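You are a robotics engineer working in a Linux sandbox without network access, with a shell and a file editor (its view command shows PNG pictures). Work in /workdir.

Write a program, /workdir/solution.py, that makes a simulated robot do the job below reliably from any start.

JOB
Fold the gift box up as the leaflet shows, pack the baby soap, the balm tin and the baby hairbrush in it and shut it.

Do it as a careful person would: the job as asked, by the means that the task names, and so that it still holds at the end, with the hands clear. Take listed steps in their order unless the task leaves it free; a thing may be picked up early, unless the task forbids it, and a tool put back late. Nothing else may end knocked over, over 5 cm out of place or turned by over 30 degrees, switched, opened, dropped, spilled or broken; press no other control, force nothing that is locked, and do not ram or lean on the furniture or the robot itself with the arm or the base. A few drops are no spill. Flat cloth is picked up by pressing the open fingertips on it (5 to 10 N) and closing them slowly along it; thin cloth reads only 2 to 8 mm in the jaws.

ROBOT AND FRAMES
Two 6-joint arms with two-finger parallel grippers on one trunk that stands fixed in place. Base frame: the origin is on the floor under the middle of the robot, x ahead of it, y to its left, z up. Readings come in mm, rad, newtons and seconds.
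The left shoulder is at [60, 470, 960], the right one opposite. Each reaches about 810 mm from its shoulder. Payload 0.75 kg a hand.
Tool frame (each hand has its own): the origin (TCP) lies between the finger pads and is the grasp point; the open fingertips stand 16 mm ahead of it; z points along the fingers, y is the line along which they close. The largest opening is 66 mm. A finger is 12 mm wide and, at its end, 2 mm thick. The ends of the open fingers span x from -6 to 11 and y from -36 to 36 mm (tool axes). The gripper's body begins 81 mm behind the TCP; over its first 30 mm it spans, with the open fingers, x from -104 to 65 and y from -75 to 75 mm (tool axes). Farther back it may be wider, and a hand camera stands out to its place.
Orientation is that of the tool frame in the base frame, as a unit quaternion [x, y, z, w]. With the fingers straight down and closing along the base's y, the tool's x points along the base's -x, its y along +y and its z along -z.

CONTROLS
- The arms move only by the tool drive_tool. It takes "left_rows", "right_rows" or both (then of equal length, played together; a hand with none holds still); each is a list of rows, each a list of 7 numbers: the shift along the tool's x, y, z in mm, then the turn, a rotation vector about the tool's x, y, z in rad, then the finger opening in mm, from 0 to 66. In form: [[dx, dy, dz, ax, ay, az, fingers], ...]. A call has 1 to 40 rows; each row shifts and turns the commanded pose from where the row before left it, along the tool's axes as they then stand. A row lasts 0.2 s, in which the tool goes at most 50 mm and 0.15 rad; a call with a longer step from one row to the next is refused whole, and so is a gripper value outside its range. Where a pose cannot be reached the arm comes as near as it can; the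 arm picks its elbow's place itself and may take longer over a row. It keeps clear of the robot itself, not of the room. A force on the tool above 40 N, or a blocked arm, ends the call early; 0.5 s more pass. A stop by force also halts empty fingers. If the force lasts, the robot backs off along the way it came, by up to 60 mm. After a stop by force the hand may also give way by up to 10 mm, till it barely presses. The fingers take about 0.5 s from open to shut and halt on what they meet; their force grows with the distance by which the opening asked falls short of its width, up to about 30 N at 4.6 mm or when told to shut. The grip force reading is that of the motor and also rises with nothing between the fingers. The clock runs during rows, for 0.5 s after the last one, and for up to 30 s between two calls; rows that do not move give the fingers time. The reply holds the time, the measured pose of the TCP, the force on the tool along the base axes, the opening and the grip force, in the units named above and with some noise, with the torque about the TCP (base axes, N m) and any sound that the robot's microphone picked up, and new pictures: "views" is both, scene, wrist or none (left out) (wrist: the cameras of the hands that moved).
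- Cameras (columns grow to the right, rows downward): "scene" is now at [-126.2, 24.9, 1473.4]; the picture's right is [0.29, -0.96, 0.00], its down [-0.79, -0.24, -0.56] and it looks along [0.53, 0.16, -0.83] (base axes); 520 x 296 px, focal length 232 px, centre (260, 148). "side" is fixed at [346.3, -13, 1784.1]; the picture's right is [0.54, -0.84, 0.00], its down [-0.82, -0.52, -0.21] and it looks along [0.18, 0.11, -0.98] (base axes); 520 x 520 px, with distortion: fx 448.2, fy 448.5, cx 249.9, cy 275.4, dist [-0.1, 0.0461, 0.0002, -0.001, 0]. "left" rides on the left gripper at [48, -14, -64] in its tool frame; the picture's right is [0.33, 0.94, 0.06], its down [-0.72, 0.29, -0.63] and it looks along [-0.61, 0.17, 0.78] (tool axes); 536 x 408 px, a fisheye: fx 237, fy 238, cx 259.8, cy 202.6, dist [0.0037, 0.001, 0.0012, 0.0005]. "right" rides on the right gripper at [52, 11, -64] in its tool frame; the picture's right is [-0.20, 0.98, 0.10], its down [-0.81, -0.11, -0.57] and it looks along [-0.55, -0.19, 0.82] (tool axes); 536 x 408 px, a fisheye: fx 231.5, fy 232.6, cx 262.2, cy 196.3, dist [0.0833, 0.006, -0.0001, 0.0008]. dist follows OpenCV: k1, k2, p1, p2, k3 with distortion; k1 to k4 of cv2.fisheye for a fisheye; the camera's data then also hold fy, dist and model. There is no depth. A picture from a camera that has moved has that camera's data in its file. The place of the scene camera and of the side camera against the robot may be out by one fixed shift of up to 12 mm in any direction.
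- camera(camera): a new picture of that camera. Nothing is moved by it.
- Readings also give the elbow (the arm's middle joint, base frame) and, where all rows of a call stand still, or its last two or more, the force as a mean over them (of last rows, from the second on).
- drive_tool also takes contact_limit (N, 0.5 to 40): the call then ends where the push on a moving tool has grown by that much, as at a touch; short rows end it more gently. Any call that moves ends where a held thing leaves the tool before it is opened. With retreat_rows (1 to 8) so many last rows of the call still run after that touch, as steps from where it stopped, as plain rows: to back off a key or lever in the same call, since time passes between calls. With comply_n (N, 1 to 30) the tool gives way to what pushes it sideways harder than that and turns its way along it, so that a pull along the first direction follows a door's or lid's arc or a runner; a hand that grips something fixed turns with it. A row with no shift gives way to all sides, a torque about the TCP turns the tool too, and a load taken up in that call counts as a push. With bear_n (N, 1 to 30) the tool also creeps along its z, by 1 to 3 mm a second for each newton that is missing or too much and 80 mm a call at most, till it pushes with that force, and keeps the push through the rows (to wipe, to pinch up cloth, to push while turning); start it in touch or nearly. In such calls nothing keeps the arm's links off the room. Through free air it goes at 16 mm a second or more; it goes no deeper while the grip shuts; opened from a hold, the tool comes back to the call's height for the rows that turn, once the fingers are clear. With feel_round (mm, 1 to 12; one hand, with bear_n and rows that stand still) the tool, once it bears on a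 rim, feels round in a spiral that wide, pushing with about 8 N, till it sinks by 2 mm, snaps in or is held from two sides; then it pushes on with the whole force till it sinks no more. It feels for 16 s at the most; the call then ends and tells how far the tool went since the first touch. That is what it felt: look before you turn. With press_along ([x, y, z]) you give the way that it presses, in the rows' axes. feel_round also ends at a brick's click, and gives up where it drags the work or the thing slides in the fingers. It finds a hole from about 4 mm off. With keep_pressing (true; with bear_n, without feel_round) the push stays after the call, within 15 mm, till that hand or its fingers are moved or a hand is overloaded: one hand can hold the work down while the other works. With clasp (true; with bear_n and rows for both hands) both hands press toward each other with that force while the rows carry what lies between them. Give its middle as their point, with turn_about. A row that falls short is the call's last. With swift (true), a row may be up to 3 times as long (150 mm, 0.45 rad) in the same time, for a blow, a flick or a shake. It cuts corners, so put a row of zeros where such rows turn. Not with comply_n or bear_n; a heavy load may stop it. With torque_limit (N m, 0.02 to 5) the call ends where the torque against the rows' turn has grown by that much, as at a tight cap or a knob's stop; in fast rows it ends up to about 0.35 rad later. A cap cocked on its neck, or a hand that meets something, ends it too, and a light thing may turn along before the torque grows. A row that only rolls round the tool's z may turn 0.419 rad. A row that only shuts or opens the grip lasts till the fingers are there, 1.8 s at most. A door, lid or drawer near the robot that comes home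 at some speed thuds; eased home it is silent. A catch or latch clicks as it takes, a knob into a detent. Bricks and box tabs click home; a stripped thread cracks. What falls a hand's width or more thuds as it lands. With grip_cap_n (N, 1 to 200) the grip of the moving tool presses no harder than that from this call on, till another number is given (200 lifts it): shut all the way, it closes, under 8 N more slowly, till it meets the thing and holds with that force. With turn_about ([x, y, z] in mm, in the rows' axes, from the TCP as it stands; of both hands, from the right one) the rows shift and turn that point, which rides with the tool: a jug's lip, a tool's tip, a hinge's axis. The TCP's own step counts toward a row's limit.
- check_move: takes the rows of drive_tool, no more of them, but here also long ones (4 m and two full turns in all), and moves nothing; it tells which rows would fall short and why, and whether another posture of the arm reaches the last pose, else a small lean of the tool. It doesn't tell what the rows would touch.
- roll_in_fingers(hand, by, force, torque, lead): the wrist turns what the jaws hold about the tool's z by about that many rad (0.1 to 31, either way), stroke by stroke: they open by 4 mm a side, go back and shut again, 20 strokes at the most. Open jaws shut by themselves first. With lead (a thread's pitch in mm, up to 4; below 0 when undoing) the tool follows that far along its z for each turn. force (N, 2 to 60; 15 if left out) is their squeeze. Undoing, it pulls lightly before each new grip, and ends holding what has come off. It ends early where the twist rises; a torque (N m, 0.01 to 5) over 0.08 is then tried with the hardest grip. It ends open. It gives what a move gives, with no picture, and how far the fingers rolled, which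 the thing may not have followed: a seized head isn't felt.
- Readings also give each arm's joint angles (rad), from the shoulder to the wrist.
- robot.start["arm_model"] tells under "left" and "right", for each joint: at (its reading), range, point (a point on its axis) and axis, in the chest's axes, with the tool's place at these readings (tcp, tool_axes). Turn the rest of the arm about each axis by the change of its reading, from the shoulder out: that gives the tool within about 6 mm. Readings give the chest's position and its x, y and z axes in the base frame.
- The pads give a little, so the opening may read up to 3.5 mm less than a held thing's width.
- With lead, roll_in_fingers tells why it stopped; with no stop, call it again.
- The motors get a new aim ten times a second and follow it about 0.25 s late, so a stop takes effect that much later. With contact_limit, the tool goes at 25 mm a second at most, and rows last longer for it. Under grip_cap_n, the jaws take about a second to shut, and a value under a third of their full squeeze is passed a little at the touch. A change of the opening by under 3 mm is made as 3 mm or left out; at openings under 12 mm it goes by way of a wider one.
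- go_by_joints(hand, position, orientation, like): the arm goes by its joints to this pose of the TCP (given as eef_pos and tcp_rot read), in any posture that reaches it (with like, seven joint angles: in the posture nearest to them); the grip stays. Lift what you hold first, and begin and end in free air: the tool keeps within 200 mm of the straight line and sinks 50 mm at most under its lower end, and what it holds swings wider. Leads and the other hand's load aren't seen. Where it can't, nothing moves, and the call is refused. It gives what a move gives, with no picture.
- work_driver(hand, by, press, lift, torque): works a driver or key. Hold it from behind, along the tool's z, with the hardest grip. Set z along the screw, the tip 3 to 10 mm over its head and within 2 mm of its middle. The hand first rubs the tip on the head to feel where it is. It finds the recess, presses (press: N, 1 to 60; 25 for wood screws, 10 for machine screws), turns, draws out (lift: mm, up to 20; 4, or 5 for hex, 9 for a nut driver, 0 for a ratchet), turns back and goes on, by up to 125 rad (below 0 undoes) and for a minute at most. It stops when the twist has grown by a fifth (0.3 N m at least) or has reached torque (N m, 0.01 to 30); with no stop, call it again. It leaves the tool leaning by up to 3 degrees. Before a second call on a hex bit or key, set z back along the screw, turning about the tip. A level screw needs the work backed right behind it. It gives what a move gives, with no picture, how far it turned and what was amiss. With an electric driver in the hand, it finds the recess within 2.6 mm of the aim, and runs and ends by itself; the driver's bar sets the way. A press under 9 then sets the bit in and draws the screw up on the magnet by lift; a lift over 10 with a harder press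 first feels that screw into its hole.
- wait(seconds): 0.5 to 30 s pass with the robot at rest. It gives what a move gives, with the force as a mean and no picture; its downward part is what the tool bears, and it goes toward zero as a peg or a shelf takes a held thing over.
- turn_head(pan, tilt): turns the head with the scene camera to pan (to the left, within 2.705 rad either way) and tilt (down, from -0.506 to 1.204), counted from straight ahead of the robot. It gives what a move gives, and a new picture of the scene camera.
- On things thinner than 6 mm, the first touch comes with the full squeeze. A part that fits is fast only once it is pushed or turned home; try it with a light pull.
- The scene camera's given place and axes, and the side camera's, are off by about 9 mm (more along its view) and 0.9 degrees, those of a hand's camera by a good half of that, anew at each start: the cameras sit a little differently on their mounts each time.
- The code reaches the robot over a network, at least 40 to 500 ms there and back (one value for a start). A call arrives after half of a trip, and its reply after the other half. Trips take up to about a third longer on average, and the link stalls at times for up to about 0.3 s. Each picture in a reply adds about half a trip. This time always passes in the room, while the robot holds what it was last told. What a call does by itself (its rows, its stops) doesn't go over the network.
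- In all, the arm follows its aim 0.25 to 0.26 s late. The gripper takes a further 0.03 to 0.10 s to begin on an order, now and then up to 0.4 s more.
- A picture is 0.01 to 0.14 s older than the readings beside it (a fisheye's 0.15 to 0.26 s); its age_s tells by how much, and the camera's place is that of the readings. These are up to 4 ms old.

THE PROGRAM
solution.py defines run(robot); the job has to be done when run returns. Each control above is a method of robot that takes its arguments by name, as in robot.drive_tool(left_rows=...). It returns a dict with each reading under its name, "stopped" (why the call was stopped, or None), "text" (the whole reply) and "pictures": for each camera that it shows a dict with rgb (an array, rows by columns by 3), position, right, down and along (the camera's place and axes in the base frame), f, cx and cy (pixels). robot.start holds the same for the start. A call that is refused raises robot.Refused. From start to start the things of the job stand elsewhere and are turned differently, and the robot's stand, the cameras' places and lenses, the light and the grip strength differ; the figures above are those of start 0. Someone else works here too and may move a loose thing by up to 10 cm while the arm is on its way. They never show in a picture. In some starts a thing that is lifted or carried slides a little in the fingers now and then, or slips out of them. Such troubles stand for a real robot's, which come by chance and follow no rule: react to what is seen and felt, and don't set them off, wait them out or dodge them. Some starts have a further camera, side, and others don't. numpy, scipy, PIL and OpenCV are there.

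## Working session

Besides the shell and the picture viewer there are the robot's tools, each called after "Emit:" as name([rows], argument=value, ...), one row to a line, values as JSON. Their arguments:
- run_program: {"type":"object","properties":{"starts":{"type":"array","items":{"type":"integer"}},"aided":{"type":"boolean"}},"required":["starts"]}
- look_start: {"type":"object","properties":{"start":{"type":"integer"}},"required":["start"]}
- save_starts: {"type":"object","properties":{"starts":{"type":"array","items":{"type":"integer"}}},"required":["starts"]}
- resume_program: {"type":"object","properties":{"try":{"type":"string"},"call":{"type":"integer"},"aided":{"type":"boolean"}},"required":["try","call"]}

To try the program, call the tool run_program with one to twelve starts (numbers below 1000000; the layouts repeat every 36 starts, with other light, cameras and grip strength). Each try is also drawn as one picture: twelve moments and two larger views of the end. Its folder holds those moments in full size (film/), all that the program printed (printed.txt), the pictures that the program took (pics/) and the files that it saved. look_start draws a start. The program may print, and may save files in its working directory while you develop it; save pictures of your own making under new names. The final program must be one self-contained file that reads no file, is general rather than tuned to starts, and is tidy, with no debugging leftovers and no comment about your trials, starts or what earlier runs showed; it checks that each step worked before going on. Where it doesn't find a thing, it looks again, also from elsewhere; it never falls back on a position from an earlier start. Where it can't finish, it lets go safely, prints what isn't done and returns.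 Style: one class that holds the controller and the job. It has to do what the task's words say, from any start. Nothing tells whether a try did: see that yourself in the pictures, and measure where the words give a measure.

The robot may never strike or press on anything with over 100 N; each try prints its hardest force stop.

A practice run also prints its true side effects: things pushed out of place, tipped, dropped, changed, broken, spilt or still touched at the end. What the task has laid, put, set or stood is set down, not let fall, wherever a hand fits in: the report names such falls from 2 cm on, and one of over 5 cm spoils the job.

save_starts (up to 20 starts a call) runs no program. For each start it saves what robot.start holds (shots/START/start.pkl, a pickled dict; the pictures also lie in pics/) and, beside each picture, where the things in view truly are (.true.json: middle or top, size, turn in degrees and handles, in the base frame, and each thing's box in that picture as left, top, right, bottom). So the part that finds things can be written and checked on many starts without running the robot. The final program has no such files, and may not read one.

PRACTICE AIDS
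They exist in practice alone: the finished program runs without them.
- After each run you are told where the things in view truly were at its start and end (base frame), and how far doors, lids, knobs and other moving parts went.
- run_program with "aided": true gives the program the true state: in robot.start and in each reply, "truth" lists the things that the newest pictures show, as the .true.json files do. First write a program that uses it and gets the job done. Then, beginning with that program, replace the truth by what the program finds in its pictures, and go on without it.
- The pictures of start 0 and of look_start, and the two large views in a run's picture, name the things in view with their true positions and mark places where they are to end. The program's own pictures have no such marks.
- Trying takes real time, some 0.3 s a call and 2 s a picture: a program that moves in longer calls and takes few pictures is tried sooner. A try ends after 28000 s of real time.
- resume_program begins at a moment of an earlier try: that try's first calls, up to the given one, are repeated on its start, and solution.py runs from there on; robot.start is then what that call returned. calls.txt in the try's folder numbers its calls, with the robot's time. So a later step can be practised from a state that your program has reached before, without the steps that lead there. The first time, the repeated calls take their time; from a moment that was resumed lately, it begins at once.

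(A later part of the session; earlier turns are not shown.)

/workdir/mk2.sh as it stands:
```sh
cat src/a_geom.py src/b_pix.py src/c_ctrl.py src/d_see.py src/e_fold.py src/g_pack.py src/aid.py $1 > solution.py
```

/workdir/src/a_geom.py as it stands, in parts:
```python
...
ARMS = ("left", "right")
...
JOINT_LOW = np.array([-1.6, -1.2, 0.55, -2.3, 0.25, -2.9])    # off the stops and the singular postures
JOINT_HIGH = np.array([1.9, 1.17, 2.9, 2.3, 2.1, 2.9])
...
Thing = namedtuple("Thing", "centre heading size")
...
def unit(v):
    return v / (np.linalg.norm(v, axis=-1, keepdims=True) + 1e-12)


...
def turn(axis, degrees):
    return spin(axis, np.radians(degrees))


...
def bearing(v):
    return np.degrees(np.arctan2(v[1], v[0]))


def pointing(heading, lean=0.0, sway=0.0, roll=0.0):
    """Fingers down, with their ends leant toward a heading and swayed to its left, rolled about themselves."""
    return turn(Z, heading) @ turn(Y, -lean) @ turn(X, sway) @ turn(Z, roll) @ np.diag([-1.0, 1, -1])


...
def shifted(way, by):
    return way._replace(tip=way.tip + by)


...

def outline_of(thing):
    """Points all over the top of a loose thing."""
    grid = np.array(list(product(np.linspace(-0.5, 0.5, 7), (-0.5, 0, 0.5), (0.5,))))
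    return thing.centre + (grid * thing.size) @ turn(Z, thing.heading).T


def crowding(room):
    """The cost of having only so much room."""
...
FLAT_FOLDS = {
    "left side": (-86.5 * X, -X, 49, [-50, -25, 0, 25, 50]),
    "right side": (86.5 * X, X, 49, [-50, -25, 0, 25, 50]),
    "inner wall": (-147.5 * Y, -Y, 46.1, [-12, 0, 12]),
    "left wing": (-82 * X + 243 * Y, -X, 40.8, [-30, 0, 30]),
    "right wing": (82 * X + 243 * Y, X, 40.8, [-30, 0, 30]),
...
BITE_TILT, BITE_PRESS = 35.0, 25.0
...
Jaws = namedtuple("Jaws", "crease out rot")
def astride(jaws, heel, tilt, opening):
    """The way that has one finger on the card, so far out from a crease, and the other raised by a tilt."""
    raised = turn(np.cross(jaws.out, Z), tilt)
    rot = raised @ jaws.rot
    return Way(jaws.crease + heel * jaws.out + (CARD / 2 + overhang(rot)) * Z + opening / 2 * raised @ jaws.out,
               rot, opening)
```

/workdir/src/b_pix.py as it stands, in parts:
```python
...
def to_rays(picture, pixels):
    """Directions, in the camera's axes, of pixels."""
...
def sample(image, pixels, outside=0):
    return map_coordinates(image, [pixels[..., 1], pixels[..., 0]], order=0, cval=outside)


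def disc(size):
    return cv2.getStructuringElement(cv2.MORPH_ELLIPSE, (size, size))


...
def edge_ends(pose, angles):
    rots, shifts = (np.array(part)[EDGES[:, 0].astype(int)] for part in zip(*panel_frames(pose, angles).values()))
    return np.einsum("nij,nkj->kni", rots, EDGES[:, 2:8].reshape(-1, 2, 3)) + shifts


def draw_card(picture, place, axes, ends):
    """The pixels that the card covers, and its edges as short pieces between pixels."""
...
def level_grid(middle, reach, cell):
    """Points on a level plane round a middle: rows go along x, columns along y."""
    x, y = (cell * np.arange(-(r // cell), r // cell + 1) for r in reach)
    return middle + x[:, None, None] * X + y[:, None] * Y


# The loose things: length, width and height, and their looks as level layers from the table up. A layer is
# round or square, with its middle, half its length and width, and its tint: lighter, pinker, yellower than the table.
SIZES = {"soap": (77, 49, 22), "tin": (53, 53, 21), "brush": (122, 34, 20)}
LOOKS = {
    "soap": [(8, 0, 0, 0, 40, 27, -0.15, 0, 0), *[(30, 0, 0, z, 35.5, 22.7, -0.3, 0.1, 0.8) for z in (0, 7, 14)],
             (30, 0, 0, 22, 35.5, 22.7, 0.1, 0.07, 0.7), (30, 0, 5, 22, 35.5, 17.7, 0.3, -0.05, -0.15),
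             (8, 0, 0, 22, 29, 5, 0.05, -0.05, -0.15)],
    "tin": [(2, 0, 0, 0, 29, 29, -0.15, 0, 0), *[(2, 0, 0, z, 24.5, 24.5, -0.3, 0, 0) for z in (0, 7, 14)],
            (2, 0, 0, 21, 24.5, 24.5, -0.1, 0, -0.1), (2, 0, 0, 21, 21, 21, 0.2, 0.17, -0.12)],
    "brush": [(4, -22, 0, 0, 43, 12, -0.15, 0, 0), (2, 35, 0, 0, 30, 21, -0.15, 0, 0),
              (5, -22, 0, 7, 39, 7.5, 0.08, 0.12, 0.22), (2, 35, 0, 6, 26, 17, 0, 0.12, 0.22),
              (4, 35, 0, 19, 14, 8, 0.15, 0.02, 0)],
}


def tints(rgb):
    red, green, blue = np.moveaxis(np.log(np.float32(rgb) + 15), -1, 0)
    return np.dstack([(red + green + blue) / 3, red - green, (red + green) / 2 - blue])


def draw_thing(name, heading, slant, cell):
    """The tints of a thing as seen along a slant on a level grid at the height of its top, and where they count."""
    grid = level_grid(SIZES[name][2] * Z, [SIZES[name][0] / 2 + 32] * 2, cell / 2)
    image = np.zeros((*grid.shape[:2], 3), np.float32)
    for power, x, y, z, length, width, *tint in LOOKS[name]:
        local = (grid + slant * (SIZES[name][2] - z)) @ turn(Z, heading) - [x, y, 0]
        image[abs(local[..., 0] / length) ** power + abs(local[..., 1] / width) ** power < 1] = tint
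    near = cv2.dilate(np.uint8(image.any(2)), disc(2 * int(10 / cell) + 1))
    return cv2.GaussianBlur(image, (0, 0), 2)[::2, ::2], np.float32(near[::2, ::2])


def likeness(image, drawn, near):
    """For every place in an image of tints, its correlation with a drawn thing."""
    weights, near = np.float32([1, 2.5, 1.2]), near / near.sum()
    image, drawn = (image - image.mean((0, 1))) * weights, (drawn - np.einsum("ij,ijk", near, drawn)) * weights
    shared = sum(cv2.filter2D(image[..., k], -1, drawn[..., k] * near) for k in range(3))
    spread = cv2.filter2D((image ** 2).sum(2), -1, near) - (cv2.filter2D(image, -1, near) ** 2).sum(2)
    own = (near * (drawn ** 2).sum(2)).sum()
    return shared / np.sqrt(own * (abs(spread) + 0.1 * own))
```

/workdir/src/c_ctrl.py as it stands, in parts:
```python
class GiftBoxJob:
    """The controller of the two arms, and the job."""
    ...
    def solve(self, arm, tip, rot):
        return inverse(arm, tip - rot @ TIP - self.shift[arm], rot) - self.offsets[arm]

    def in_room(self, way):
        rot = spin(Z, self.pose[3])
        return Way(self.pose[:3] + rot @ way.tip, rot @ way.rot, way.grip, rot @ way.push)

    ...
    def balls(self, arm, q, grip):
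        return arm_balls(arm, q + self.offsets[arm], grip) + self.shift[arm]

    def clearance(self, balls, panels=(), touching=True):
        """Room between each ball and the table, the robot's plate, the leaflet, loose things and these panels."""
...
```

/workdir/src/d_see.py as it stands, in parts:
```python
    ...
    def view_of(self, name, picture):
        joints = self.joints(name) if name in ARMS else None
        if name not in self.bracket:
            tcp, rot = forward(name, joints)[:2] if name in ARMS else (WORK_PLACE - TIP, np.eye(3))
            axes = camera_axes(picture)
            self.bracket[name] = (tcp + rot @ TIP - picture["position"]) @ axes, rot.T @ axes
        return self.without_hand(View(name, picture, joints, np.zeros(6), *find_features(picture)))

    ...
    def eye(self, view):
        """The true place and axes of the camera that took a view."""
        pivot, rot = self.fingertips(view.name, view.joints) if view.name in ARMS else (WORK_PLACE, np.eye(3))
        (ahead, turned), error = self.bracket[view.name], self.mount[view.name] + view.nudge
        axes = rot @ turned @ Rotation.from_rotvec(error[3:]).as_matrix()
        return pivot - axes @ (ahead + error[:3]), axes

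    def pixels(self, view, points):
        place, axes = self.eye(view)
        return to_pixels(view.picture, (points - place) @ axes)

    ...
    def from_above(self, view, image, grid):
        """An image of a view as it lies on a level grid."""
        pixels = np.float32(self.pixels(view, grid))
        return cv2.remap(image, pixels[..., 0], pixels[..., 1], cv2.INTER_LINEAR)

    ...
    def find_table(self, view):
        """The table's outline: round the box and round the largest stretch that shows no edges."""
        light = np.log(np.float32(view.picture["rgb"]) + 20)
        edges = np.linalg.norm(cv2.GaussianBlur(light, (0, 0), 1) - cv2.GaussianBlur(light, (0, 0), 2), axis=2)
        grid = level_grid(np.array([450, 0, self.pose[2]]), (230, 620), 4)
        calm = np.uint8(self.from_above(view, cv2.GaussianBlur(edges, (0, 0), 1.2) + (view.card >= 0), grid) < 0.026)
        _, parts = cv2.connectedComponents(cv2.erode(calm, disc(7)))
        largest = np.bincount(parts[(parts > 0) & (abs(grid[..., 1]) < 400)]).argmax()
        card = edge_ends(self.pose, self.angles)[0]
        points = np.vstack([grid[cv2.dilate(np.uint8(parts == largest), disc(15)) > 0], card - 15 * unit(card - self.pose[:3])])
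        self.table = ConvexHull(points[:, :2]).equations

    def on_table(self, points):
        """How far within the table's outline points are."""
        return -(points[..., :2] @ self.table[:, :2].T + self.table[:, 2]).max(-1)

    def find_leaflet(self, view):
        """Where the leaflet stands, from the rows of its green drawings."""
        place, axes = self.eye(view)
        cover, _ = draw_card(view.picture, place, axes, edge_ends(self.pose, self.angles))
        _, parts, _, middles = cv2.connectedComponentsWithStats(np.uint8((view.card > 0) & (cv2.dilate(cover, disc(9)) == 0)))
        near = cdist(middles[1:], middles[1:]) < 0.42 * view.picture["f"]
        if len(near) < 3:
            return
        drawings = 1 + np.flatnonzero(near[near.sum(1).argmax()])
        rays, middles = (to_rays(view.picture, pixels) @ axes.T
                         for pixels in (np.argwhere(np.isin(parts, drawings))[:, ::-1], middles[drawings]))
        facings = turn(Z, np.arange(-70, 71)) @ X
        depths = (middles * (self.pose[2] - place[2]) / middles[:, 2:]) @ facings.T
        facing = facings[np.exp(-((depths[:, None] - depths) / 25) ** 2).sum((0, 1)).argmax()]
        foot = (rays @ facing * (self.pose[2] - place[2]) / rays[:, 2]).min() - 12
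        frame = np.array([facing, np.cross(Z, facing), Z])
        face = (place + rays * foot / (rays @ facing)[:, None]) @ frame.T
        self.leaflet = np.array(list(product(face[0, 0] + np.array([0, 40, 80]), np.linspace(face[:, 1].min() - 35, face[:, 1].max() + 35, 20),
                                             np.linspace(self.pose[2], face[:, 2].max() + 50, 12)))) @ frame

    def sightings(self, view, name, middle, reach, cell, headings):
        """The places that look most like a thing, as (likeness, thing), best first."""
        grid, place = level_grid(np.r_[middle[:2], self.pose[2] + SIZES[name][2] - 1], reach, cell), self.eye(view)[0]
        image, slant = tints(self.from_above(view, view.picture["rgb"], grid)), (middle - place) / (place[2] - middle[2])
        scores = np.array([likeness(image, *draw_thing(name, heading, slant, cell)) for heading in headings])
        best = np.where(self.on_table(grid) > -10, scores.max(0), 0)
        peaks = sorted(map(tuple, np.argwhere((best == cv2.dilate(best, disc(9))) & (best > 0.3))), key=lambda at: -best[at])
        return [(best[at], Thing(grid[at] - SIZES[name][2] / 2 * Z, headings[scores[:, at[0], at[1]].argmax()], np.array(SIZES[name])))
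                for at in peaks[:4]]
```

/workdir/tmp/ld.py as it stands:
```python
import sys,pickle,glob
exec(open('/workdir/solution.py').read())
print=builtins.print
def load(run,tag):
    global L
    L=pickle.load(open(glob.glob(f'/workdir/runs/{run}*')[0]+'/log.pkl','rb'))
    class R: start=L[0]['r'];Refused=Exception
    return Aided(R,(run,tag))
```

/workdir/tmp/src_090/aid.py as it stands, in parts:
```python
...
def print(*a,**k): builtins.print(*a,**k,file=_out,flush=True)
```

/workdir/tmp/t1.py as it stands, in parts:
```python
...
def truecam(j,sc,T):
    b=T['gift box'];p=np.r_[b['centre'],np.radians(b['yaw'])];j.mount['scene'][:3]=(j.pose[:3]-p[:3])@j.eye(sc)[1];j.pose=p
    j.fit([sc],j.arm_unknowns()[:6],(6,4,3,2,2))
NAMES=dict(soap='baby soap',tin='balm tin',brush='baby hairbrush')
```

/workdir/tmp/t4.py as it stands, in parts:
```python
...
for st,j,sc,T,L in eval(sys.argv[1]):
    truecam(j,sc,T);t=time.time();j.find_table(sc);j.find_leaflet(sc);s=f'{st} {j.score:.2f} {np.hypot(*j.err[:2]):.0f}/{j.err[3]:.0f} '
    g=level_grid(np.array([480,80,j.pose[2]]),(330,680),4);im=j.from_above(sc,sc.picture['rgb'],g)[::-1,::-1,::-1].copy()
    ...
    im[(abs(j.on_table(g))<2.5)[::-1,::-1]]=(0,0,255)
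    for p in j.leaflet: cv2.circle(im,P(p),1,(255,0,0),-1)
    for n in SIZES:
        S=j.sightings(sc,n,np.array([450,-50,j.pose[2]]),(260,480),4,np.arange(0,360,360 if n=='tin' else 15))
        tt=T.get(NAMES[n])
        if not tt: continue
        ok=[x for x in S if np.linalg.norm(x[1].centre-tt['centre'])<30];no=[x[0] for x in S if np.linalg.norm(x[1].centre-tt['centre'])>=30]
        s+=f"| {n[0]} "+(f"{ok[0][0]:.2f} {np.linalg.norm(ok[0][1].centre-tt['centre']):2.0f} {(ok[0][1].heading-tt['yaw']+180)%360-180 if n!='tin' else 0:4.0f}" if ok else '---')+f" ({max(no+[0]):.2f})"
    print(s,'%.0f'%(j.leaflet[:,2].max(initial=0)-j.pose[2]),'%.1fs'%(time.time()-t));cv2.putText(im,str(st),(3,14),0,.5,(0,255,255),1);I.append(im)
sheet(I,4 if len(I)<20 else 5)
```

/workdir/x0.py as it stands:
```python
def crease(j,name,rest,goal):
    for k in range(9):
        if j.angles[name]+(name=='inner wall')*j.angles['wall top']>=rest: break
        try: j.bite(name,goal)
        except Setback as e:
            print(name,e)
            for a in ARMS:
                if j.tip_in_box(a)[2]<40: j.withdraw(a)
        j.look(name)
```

```bash
cd /workdir && export OMP_NUM_THREADS=1 && cat > ed.py <<'E'
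import re
def sub(f,a,b,n=1):
    s=open('/workdir/src/'+f).read();assert s.count(a)>=1,('missing',a[:60]);assert n!=1 or s.count(a)==1,('many',a[:60]);open('/workdir/src/'+f,'w').write(s.replace(a,b))
def put(f,name,text):
    """replace def/assignment `name` (method or top level) by text"""
    s=open('/workdir/src/'+f).read();m=re.search(r'^( *)(def %s\(|%s = )'%(name,name),s,re.M);assert m,name
    k=len(m[1]);e=re.search(r'^ {0,%d}[^ \n})\]]'%k,s[m.end():],re.M);i=s.index('\n',m.end())+1
    e=re.search(r'^ {0,%d}[^ \n})\]]'%k,s[i:],re.M);end=i+e.start() if e else len(s)
    old=s[m.start():end];tail=old[len(old.rstrip('\n')):]
    open('/workdir/src/'+f,'w').write(s[:m.start()]+(text.strip('\n')+tail if text else '')+s[end:])
E
python3 - <<'E'
from ed import *
put('b_pix.py','LOOKS','''
LOOKS = {
    "soap": [(3, 0, 0, 0, 56, 43, -0.06, 0, 0), (4, 0, 0, 0, 45, 32, -0.14, 0, 0),
             *[(30, 0, 0, z, 35.5, 22.7, -0.2, 0.05, 0.35) for z in (0, 7, 14)],
             (30, 0, 0, 22, 35.5, 22.7, 0.1, 0.03, 0.4), (30, 0, 6, 22, 35.5, 16.7, 0.27, -0.04, -0.12)],
    "tin": [(2, 0, 0, 0, 42, 42, -0.06, 0, 0), (2, 0, 0, 0, 32, 32, -0.12, 0, 0),
            *[(2, 0, 0, z, 24.5, 24.5, -0.2, 0, -0.03) for z in (0, 7, 14, 21)],
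            (2, 0, 0, 21, 22.5, 22.5, 0.17, 0.1, -0.1)],
    "brush": [(3, -7, 0, 0, 74, 32, -0.06, 0, 0), (4, -30, 0, 0, 41, 17, -0.15, 0, 0), (2, 27, 0, 0, 31, 24, -0.13, 0, 0),
              (5, -30, 0, 7, 38, 8, 0.13, 0.06, 0.13), (2, 27, 0, 7, 25, 16, 0.1, 0.06, 0.13),
              (4, 24, 0, 17, 14, 8, 0.13, 0.01, 0)],
}''')
sub('b_pix.py','''    near = cv2.dilate(np.uint8(image.any(2)), disc(2 * int(10 / cell) + 1))
''','')
sub('b_pix.py','np.float32(near[::2, ::2])','np.float32(image[::2, ::2].any(2))')
sub('b_pix.py','[1, 2.5, 1.2]','[1, 4, 2]')
put('d_see.py','find_leaflet','''
    def find_leaflet(self, view):
        """Where the leaflet stands, from the two large green drawings that are side by side at its foot."""
        place, axes = self.eye(view)
        cover, _ = draw_card(view.picture, place, axes, edge_ends(self.pose, self.angles))
        count, parts = cv2.connectedComponents(np.uint8((view.card > 0) & (cv2.dilate(cover, disc(7)) == 0)))
        rays = [to_rays(view.picture, np.argwhere(parts == k)[:, ::-1]) @ axes.T for k in range(1, count)]
        patches = [place + r * (self.pose[2] - place[2]) / r[:, 2:] for r in rays]
        patches = sorted((p for p in patches if np.linalg.norm(p[0] - self.pose[:3]) < 800), key=len)[-2:]
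        if len(patches) == 2:
            middle, across = (patches[0].mean(0) + patches[1].mean(0)) / 2, patches[0].mean(0) - patches[1].mean(0)
            back = unit(np.cross(Z, across) * (np.cross(Z, across) @ (middle - place)))
            foot = middle + back * (((np.vstack(patches) - middle) @ back).min() - 12)
            grid = product((0, 40), np.linspace(-1.1, 1.1, 22), np.linspace(0, 270, 13))
            self.leaflet = foot + np.array(list(grid)) @ [back, across, Z + 0.1 * back]
''')
sub('d_see.py','''np.array([450, 0, self.pose[2]]), (230, 620), 4)''','''np.array([400, 0, self.pose[2]]), (180, 620), 4)''')
sub('d_see.py','''cv2.erode(calm, disc(7))''','''cv2.erode(calm, disc(11), borderValue=0)''')
sub('d_see.py','''disc(15))''','''disc(19))''')
sub('d_see.py','''        self.table = ConvexHull(points[:, :2]).equations''','''        sides = ConvexHull(points[:, :2]).equations
        self.table = sides[sides[:, 0] < 0.35]''')
sub('d_see.py','''"""The table's outline: round''','''"""The near and side edges of the table: round''')
put('d_see.py','sightings','''
    def sightings(self, view, name, middle, reach, cell, headings):
        """The places that look most like a thing, as (likeness, thing), best first."""
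        grid, place = level_grid(np.r_[middle[:2], self.pose[2] + SIZES[name][2] - 1], reach, cell), self.eye(view)[0]
        image, within = tints(self.from_above(view, view.picture["rgb"], grid)), self.on_table(grid) > -25
        bare = np.float32(self.from_above(view, cv2.erode(np.uint8(view.card < 0), disc(5)), grid) & within)
        ground = cv2.GaussianBlur(image * bare[..., None], (0, 0), 40 / cell)
        image = (image - ground / (cv2.GaussianBlur(bare, (0, 0), 40 / cell)[..., None] + 1e-6)) * bare[..., None]
        slant = (middle - place) / (place[2] - middle[2])
        scores = np.array([likeness(image, *draw_thing(name, heading, slant, cell)) for heading in headings])
        best = scores.max(0) * bare
        peaks = sorted(map(tuple, np.argwhere((best == cv2.dilate(best, disc(9))) & (best > 0.3))), key=lambda at: -best[at])
        return [(best[at], Thing(grid[at] - SIZES[name][2] / 2 * Z, headings[scores[:, at[0], at[1]].argmax()], np.array(SIZES[name])))
                for at in peaks[:5]]
''')
E
sh mk2.sh x0.py
cat >> tmp/t1.py <<'E'
def scenes():
    class R: start=pickle.load(open('/workdir/shots/0/start.pkl','rb'));Refused=Exception
    for st,pose,m,pic,T in pickle.load(open('/workdir/tmp/scenes.pkl','rb')):
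        j=GiftBoxJob(R);sc=j.view_of('scene',pic);j.pose=pose;j.mount['scene']=m;yield st,j,sc,T,None
E
python3 - <<'E'
s=open('/workdir/tmp/t4.py').read()
s=s.replace("truecam(j,sc,T);","").replace("{j.score:.2f} {np.hypot(*j.err[:2]):.0f}/{j.err[3]:.0f} ","").replace(",'%.0f'%(j.leaflet[:,2].max(initial=0)-j.pose[2]),'%.1fs'%(time.time()-t)","").replace("for p in j.leaflet:","for p in j.leaflet[:286:13]:")
open('/workdir/tmp/t4.py','w').write(s)
E
python3 tmp/t4.py "list(scenes())[:12]"
```

```text
38 | s 0.76  4    3 (0.58)| t 0.84  3    0 (0.35)| b 0.57 11   -4 (0.51)
39 | s 0.78  6    0 (0.57)| t 0.48  2    0 (0.00)| b 0.50  8    3 (0.44)
41 | s 0.65  7    3 (0.60)| t 0.48  6    0 (0.39)| b --- (0.50)
46 | s 0.83  4    3 (0.51)| t 0.77  2    0 (0.00)| b 0.58  9    5 (0.47)
47 | s 0.79  1   -2 (0.46)| t 0.82  0    0 (0.37)| b 0.67  3   -2 (0.41)
49 | s 0.75  3    2 (0.54)| t 0.59  4    0 (0.00)| b 0.51  9    0 (0.44)
51 | s 0.87  4   -5 (0.54)| t 0.84  4    0 (0.00)| b 0.62  7   -1 (0.47)
54 | s 0.71  1    3 (0.48)| t 0.85  3    0 (0.35)| b 0.57  5   -6 (0.39)
57 | s 0.72  6    5 (0.55)| t 0.69  2    0 (0.00)| b 0.46  2    4 (0.45)
63 | s 0.60  4    5 (0.55)| t 0.47  4    0 (0.32)| b 0.38  7    9 (0.55)
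67 | s 0.91  2   -1 (0.48)| t 0.82  2    0 (0.49)| b 0.69  6    7 (0.49)
70 | s 0.83  8    6 (0.57)| t 0.80  3    0 (0.31)| b --- (0.44)
```

View /workdir/tmp/a.png

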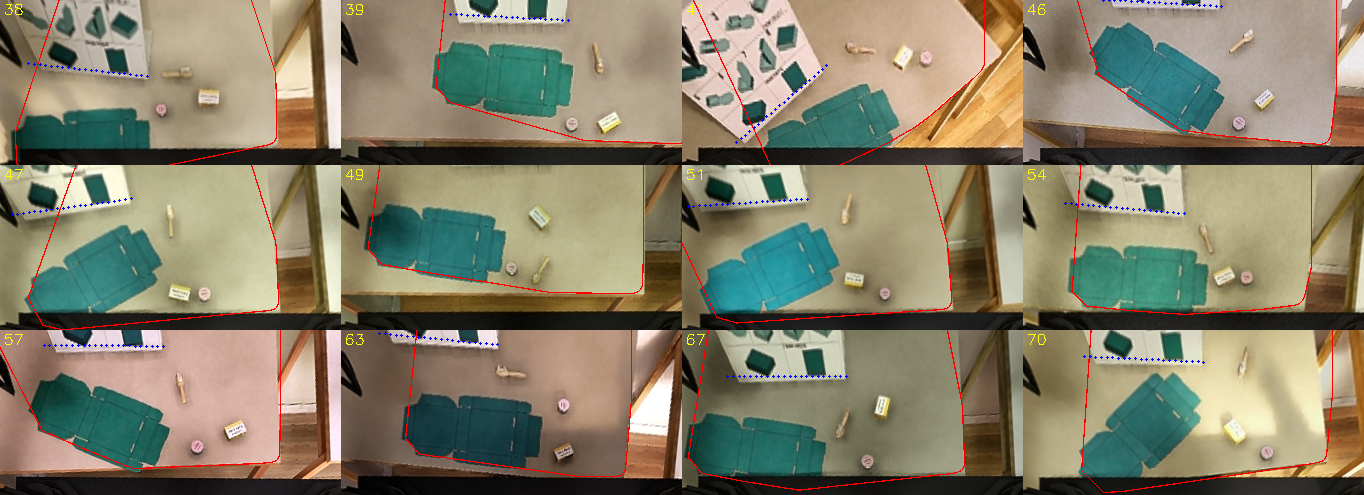

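```bash
cd /workdir && export OMP_NUM_THREADS=1 && python3 - <<'E'
from ed import *
sub('d_see.py','''        image, within = tints(self.from_above(view, view.picture["rgb"], grid)), self.on_table(grid) > -25
        bare = np.float32(self.from_above(view, cv2.erode(np.uint8(view.card < 0), disc(5)), grid) & within)
''','''        image, bare = tints(self.from_above(view, view.picture["rgb"], grid)), np.uint8(view.card < 0)
        for points in [self.leaflet] + [outline_of(thing) for other, thing in self.things.items() if other != name]:
            if len(points):
                cv2.fillConvexPoly(bare, cv2.convexHull(np.int32(self.pixels(view, points) + 0.5)), 0)
        bare = np.float32(self.from_above(view, cv2.erode(bare, disc(3)), grid) & (self.on_table(grid) > -25))
''')
put('a_geom.py','outline_of','''
def outline_of(thing):
    """Points all over the top and the bottom of a loose thing."""
    grid = np.array(list(product(np.linspace(-0.5, 0.5, 7), (-0.5, 0, 0.5), (-0.5, 0.5))))
    grid[:, :2] /= np.maximum(1, np.hypot(*grid.T[:2]) / (0.5 if thing.size[0] == thing.size[1] else 1))[:, None]
    return thing.centre + (grid * thing.size) @ turn(Z, thing.heading).T
''')
sub('d_see.py','disc(9)))','disc(15)))')
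E
sh mk2.sh x0.py
python3 - <<'E'
s=open('/workdir/tmp/t4.py').read()
s=s.replace("for n in SIZES:","for n in('tin','soap','brush'):").replace("        tt=T.get(NAMES[n])\n        if not tt: continue\n","""        tt=T.get(NAMES[n])
        if not tt: continue
        j.things[n]=Thing(np.array(tt['centre']),tt['yaw'],np.array(SIZES[n]))
        if (sample(sc.card,j.pixels(sc,outline_of(j.things[n])))==0).mean()>.1: continue
        if S and np.linalg.norm(S[0][1].centre-tt['centre'])<30:
            j.things[n]=S[0][1];E[n].append(np.r_[(S[0][1].centre-tt['centre'])@turn(Z,tt['yaw']),S[0][0]])
            if len(S)==1 or S[0][0]>S[1][0]+.12: continue
        u=j.pixels(sc,np.array(tt['centre']));B.append(cv2.putText(cv2.warpAffine(sc.picture['rgb'][:,:,::-1],np.array([[4,0,100-u[0]*4],[0,4,100-u[1]*4]]),(200,200),flags=cv2.INTER_CUBIC),str(st),(3,14),0,.5,(0,255,255),1))
""").replace("I=[]","I=[];B=[];E={n:[] for n in SIZES}").replace("    print(s);","    print(s) if '|' in s else 0;")
s+="\nfor n in E: print(n,len(E[n]),np.mean(E[n],0),np.std(E[n],0))\nsheet(B,8,'b')"
open('/workdir/tmp/t4.py','w').write(s)
E
python3 tmp/t4.py "scenes()"
```

```text
38 | b 0.57 11   -4 (0.51)
39 | b 0.50  8    3 (0.44)
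41 | s 0.65  7    3 (0.60)| b 0.39  9 -172 (0.50)
46 | b 0.58  9    5 (0.48)
49 | b 0.51  9    0 (0.44)
57 | b 0.46  2    4 (0.45)
63 | b 0.38  7    9 (0.55)
70 | b --- (0.44)
1 | b 0.58  4   -3 (0.47)
3 | b 0.51  7    3 (0.39)
4 | b 0.39 15    1 (0.50)
5 | s 0.73  7    3 (0.65)| b 0.45  8 -172 (0.57)
9 | b 0.54 12   -5 (0.48)
10 | b --- (0.43)
12 | b 0.37 10    2 (0.39)
17 | b 0.41  6   -4 (0.44)
18 | b 0.57  1    9 (0.49)
22 | b 0.56  8    7 (0.49)
24 | s 0.72  5    4 (0.62)
27 | s 0.77  4    5 (0.70)
28 | b 0.55  7    3 (0.49)
29 | b 0.42 10   -7 (0.41)
30 | b 0.39  8   -5 (0.48)
36 | b --- (0.41)
39 | b 0.32 11    3 (0.42)
1000 | b 0.44  7    3 (0.53)
1002 | s 0.72  3   -6 (0.61)| b 0.44 10   -5 (0.47)
soap 55 [ 0.28 -0.38  0.53  0.81] [3.51 2.97 0.68 0.06]
tin 56 [-0.12 -0.63  0.57  0.69] [2.33 2.45 0.65 0.13]
brush 28 [ 5.11 -0.34  0.64  0.59] [4.   2.16 0.48 0.07]
```

View /workdir/tmp/b.png

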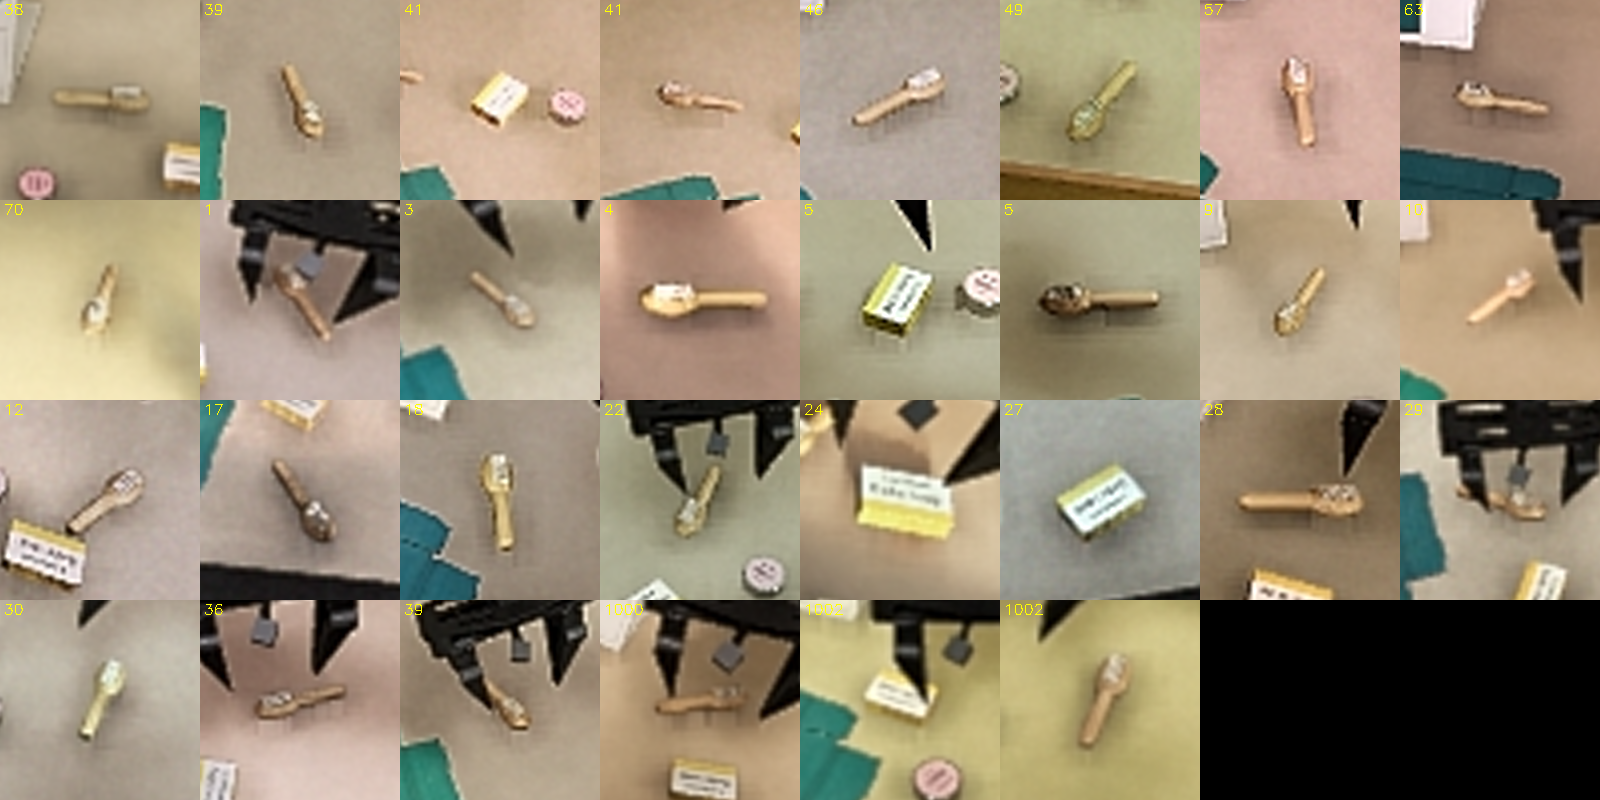

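```bash
cd /workdir && export OMP_NUM_THREADS=1 && python3 - <<'E'
from ed import *
put('b_pix.py','LOOKS','''
LOOKS = {
    "soap": [(3, 0, 0, 0, 56, 43, -0.06, 0, 0, 0), (4, 0, 0, 0, 45, 32, -0.14, 0, 0, 0.4),
             *[(30, 0, 0, z, 35.5, 22.7, -0.2, 0.05, 0.35, 1) for z in (0, 7, 14)],
             (30, 0, 0, 22, 35.5, 22.7, 0.1, 0.03, 0.4, 1), (30, 0, 6, 22, 35.5, 16.7, 0.27, -0.04, -0.12, 1)],
    "tin": [(2, 0, 0, 0, 42, 42, -0.06, 0, 0, 0), (2, 0, 0, 0, 32, 32, -0.12, 0, 0, 0.4),
            *[(2, 0, 0, z, 24.5, 24.5, -0.2, 0, -0.03, 1) for z in (0, 7, 14, 21)],
            (2, 0, 0, 21, 22.5, 22.5, 0.17, 0.1, -0.1, 1)],
    "brush": [(3, -3, 0, 0, 85, 34, -0.04, 0, 0, 0), (4, -26, 0, 0, 41, 17, -0.15, 0, 0, 0.4),
              (2, 32, 0, 0, 31, 24, -0.13, 0, 0, 0.4), (5, -26, 0, 7, 38, 8, 0.13, 0.06, 0.13, 1),
              (2, 32, 0, 7, 25, 16, 0.05, 0.06, 0.13, 1), (4, 29, 0, 17, 14, 8, 0.13, 0.01, 0, 1)],
}''')
put('b_pix.py','tints','''
def tints(rgb):
    """For each pixel how light, pink, yellow and rich in edges it is."""
    light = np.log(np.float32(rgb) + 15)
    edges = np.linalg.norm(cv2.GaussianBlur(light, (0, 0), 0.7) - cv2.GaussianBlur(light, (0, 0), 1.4), axis=2)
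    red, green, blue = np.moveaxis(cv2.GaussianBlur(light, (0, 0), 0.8), -1, 0)
    return np.dstack([(red + green + blue) / 3, red - green, (red + green) / 2 - blue,
                      np.clip(cv2.GaussianBlur(edges, (0, 0), 1) / 0.06, 0, 1)])
''')
sub('b_pix.py','[1, 4, 2]','[1, 4, 2, 0.35]')
sub('b_pix.py','for k in range(3))\n    spread','for k in range(4))\n    spread')
sub('b_pix.py','(*grid.shape[:2], 3)','(*grid.shape[:2], 4)')
sub('b_pix.py','and its tint: lighter, pinker, yellower than the table','and its tints against the table')
sub('d_see.py','tints(self.from_above(view, view.picture["rgb"], grid))','self.from_above(view, tints(view.picture["rgb"]), grid)')
sub('d_see.py','''        bare = np.float32(self.from_above(view, cv2.erode(bare, disc(3)), grid) & (self.on_table(grid) > -25))
        ground = cv2.GaussianBlur(image * bare[..., None], (0, 0), 40 / cell)
        image = (image - ground / (cv2.GaussianBlur(bare, (0, 0), 40 / cell)[..., None] + 1e-6)) * bare[..., None]
''','''        bare = np.float32(self.from_above(view, cv2.erode(bare, disc(7)), grid) & (self.on_table(grid) > -10))
        calm = bare[..., None] * (1.01 - image[..., 3:])
        ground, share = (cv2.GaussianBlur(part, (0, 0), 40 / cell) for part in (image * calm, calm))
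        image = (image - ground / (share[..., None] + 1e-6)) * bare[..., None]
''')
E
sh mk2.sh x0.py
python3 - <<'E'
s=open('/workdir/tmp/t4.py').read()
s=s.replace("u=j.pixels(sc,np.array(tt['centre']));","u=j.pixels(sc,([x[1].centre for x in S if np.linalg.norm(x[1].centre-tt['centre'])>=30]+[np.array(tt['centre'])])[0]);")
open('/workdir/tmp/t4.py','w').write(s)
E
python3 tmp/t4.py "scenes()"
```

```text
41 | s 0.65  7    3 (0.54)
63 | b 0.53  9    9 (0.57)
70 | b 0.46  2   -2 (0.44)
4 | b 0.45  6    1 (0.42)
5 | s 0.63  4  -12 (0.55)| b 0.47  6 -172 (0.50)
10 | b 0.51  5  -10 (0.39)
17 | b 0.51  5   -4 (0.49)
27 | s 0.79  4    5 (0.68)
28 | b 0.60  4    3 (0.50)
29 | b --- (0.42)
30 | b 0.56  4   -5 (0.44)
36 | b 0.49  7    7 (0.45)
39 | b 0.44 12  -12 (0.43)
1000 | b 0.54  6    3 (0.43)
soap 55 [ 0.47 -0.27  0.53  0.8 ] [3.46 3.2  0.68 0.06]
tin 56 [-0.3  -0.79  0.57  0.74] [2.94 2.45 0.65 0.1 ]
brush 38 [ 1.43 -0.06  0.61  0.63] [3.99 2.67 0.49 0.09]
```

View /workdir/tmp/b.png

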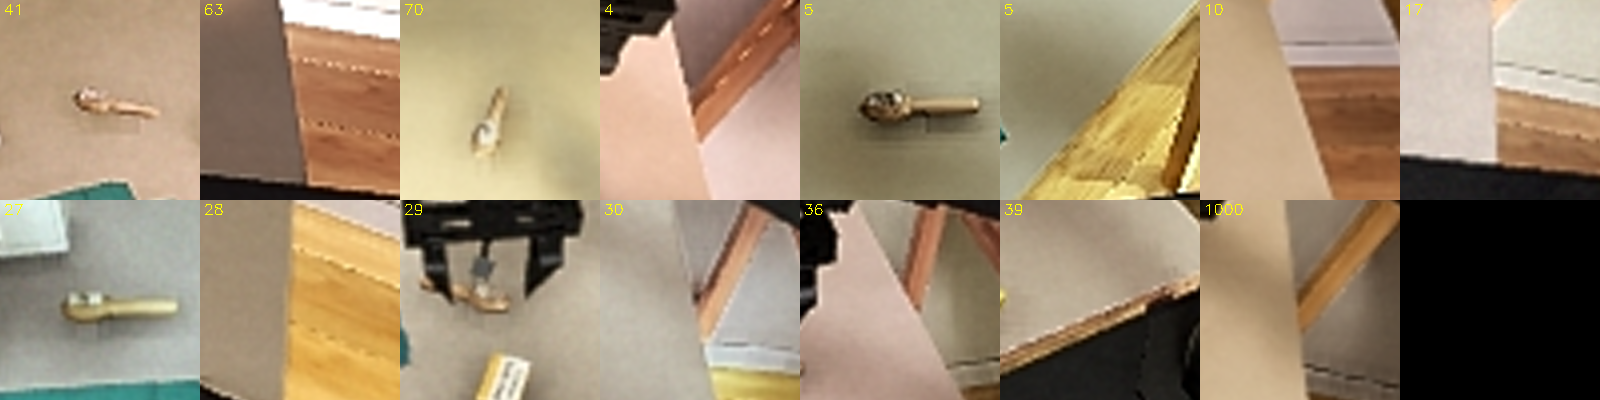

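```bash
cd /workdir && export OMP_NUM_THREADS=1 && python3 - <<'E'
from ed import *
sub('d_see.py','(self.on_table(grid) > -10)','(self.on_table(grid) > -50)')
sub('d_see.py','best = scores.max(0) * bare','best = scores.max(0) * bare * np.interp(self.on_table(grid), (-30, -20, 8, 16), (0, 0.7, 0.7, 1))')
E
sh mk2.sh x0.py; python3 tmp/t4.py "scenes()"
cat > tmp/fb.py <<'E'
__name__='x';exec(open('/workdir/tmp/fm.py').read())
j=GiftBoxJob(R)
for name,pose in(('right side',(440,0,0)),('inner wall',(410,80,0)),('left wing',(410,0,15)),('left side',(380,0,0))):
    j.pose=np.array([*pose[:2],740,np.radians(pose[2])]);middle,out,width,places=FLAT_FOLDS[name];O=[]
    for arm,place,sway,roll in product(ARMS,places,range(-40,41,10),(-90,90)):
        jaws=Jaws(middle+place*np.cross(Z,out),out,pointing(bearing(-out),0,sway,roll))
        ways=[astride(jaws,*at) for at in((width-62,-2,66),(-35,BITE_TILT,50),(-44,25,20))];ways=[j.in_room(w) for w in[shifted(ways[0],70*Z),*ways]]
        q=np.array([j.solve(arm,w.tip,w.rot) for w in ways]);sp=np.minimum(q-JOINT_LOW,JOINT_HIGH-q);c=j.clearance(j.balls(arm,q,[w.grip for w in ways]))
        O.append((min(sp.min()*100,c.min()),arm[0],place,sway,roll,'sp %.2f'%sp.min(),list(map(int,np.unravel_index(sp.argmin(),sp.shape))),'room %.0f'%c.min(),list(map(int,np.unravel_index(c.argmin(),c.shape))),'dq %.1f'%abs(np.diff(q,axis=0)).max()))
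    print(name,pose)
    for o in sorted(O,reverse=True)[:5]: print('  ',*o[1:])
E
python3 tmp/fb.py; python3 -c "
import pickle;d=pickle.load(open('/workdir/shots/0/start.pkl','rb'))['arm_model']['left'];print([(j['range']) for j in d['joints']] if 'joints' in d else d)"
```

```text
41 | s 0.65  7    3 (0.54)
70 | b 0.46  2   -2 (0.44)
4 | b 0.45  6    1 (0.35)
5 | s 0.63  4  -12 (0.55)
27 | s 0.79  4    5 (0.68)
29 | b --- (0.42)
39 | b 0.44 12  -12 (0.34)
soap 55 [ 0.4  -0.29  0.53  0.8 ] [3.39 3.24 0.68 0.06]
tin 56 [-0.35 -0.73  0.57  0.74] [2.94 2.47 0.65 0.1 ]
brush 40 [1.07 0.2  0.6  0.62] [4.21 2.84 0.49 0.09]
right side (440, 0, 0)
   r -50 -40 90 sp 0.04 [2, 4] room 9 [1, 15] dq 1.7
   l 50 40 -90 sp 0.04 [2, 4] room 9 [1, 15] dq 1.7
   l 25 40 -90 sp -0.01 [1, 1] room 9 [1, 15] dq 1.7
   r -25 -40 90 sp -0.01 [1, 1] room 9 [1, 15] dq 1.7
   l 0 40 -90 sp -0.10 [1, 1] room 9 [1, 15] dq 1.7
inner wall (410, 80, 0)
   r -12 -40 90 sp 0.10 [2, 1] room 9 [1, 15] dq 0.8
   r -12 -40 -90 sp 0.09 [2, 1] room 14 [1, 17] dq 0.8
   r 0 -40 90 sp 0.08 [2, 1] room 9 [1, 15] dq 0.8
   r 0 -40 -90 sp 0.07 [2, 1] room 14 [1, 17] dq 0.8
   r 12 -40 90 sp 0.06 [2, 1] room 9 [1, 15] dq 0.8
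left wing (410, 0, 15)
   l 30 40 -90 sp 0.15 [2, 1] room 9 [1, 8] dq 0.6
   l 30 30 -90 sp 0.25 [2, 1] room 4 [1, 10] dq 0.6
   l 0 40 -90 sp 0.23 [2, 1] room 1 [1, 8] dq 0.6
   l 30 20 -90 sp 0.35 [2, 1] room 0 [1, 10] dq 0.6
   l 30 10 -90 sp 0.43 [2, 1] room -3 [1, 10] dq 0.7
left side (380, 0, 0)
   r 50 10 90 sp 0.22 [2, 1] room -2 [1, 11] dq 0.8
   l -50 -10 -90 sp 0.22 [2, 1] room -2 [1, 10] dq 0.8
   r 25 10 90 sp 0.16 [2, 1] room -2 [1, 11] dq 0.8
   l -25 -10 -90 sp 0.16 [2, 1] room -2 [1, 10] dq 0.8
   r 50 -10 -90 sp -0.00 [2, 1] room -2 [1, 10] dq 0.7
{'at': [0.7093, 0.12584, 0.0, 1.45072, 0.00157, 1.58179, 0.70564], 'range': [[-3.05433, 3.05433], [-1.81514, 1.22173], [0.0, 0.0], [0.03491, 3.10669], [-3.05433, 3.05433], [-1.8326, 2.19911], [-3.05433, 3.05433]], 'point': [[60.0, 470.0, -48.0], [60.0, 470.0, 0.0], [60.0, 470.0, 0.0], [133.4, 407.0, 290.2], [285.2, 276.7, 289.0], [361.0, 211.6, 288.4], [359.6, 212.6, 183.7]], 'axis': [[0.0, 0.0, -1.0], [0.6513, 0.7588, 0.0], [0.0, 0.0, 0.0], [0.6513, 0.7588, 0.0], [-0.7588, 0.6513, 0.0058], [0.6513, 0.7588, -0.0015], [0.0136, -0.0097, 0.9999]], 'slides': [False, False, False, False, False, False, False], 'tcp': [358.4, 213.5, 88.7], 'tool_axes': [[-0.9999, 0.0029, 0.0129], [0.0031, 0.9999, 0.0097], [-0.0128, 0.0097, -0.9999]]}
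```

```bash
cd /workdir && export OMP_NUM_THREADS=1; cat > tmp/fi.py <<'E'
__name__='x';exec(open('/workdir/tmp/t1.py').read())
for st,j,sc,T,L in scenes():
    if st>35: continue
    s=''
    for n in SIZES:
        t=T.get(NAMES[n])
        if not t: continue
        best=(99,)
        for arm in ARMS:
            for about,lean,sway in product(range(0,360,30 if n=='tin' else 180),range(-45,46,5),range(-40,41,5)):
                if abs(sway)>best[0] or np.cos(np.radians(lean))*np.cos(np.radians(sway))<.68: continue
                rot=pointing(t['yaw']+about,lean,sway);tip=np.r_[t['centre'][:2],j.pose[2]+10]+rot[:,2]*6
                q=j.solve(arm,np.array([tip,tip+40*Z]),rot)
                if np.minimum(q-JOINT_LOW,JOINT_HIGH-q).min()>0.02: best=min(best,(abs(sway),abs(lean),arm[0]))
        if best[0]>0: s+=f' {n} {best}'
    if s: print(st,s)
E
python3 tmp/fi.py
```

```text
5  soap (5, 10, 'r') brush (25, 20, 'l')
6  brush (35, 0, 'r')
10  brush (25, 10, 'r')
21  brush (10, 30, 'l')
27  brush (25, 20, 'l')
34  brush (15, 45, 'r')
35  brush (5, 35, 'r')
```

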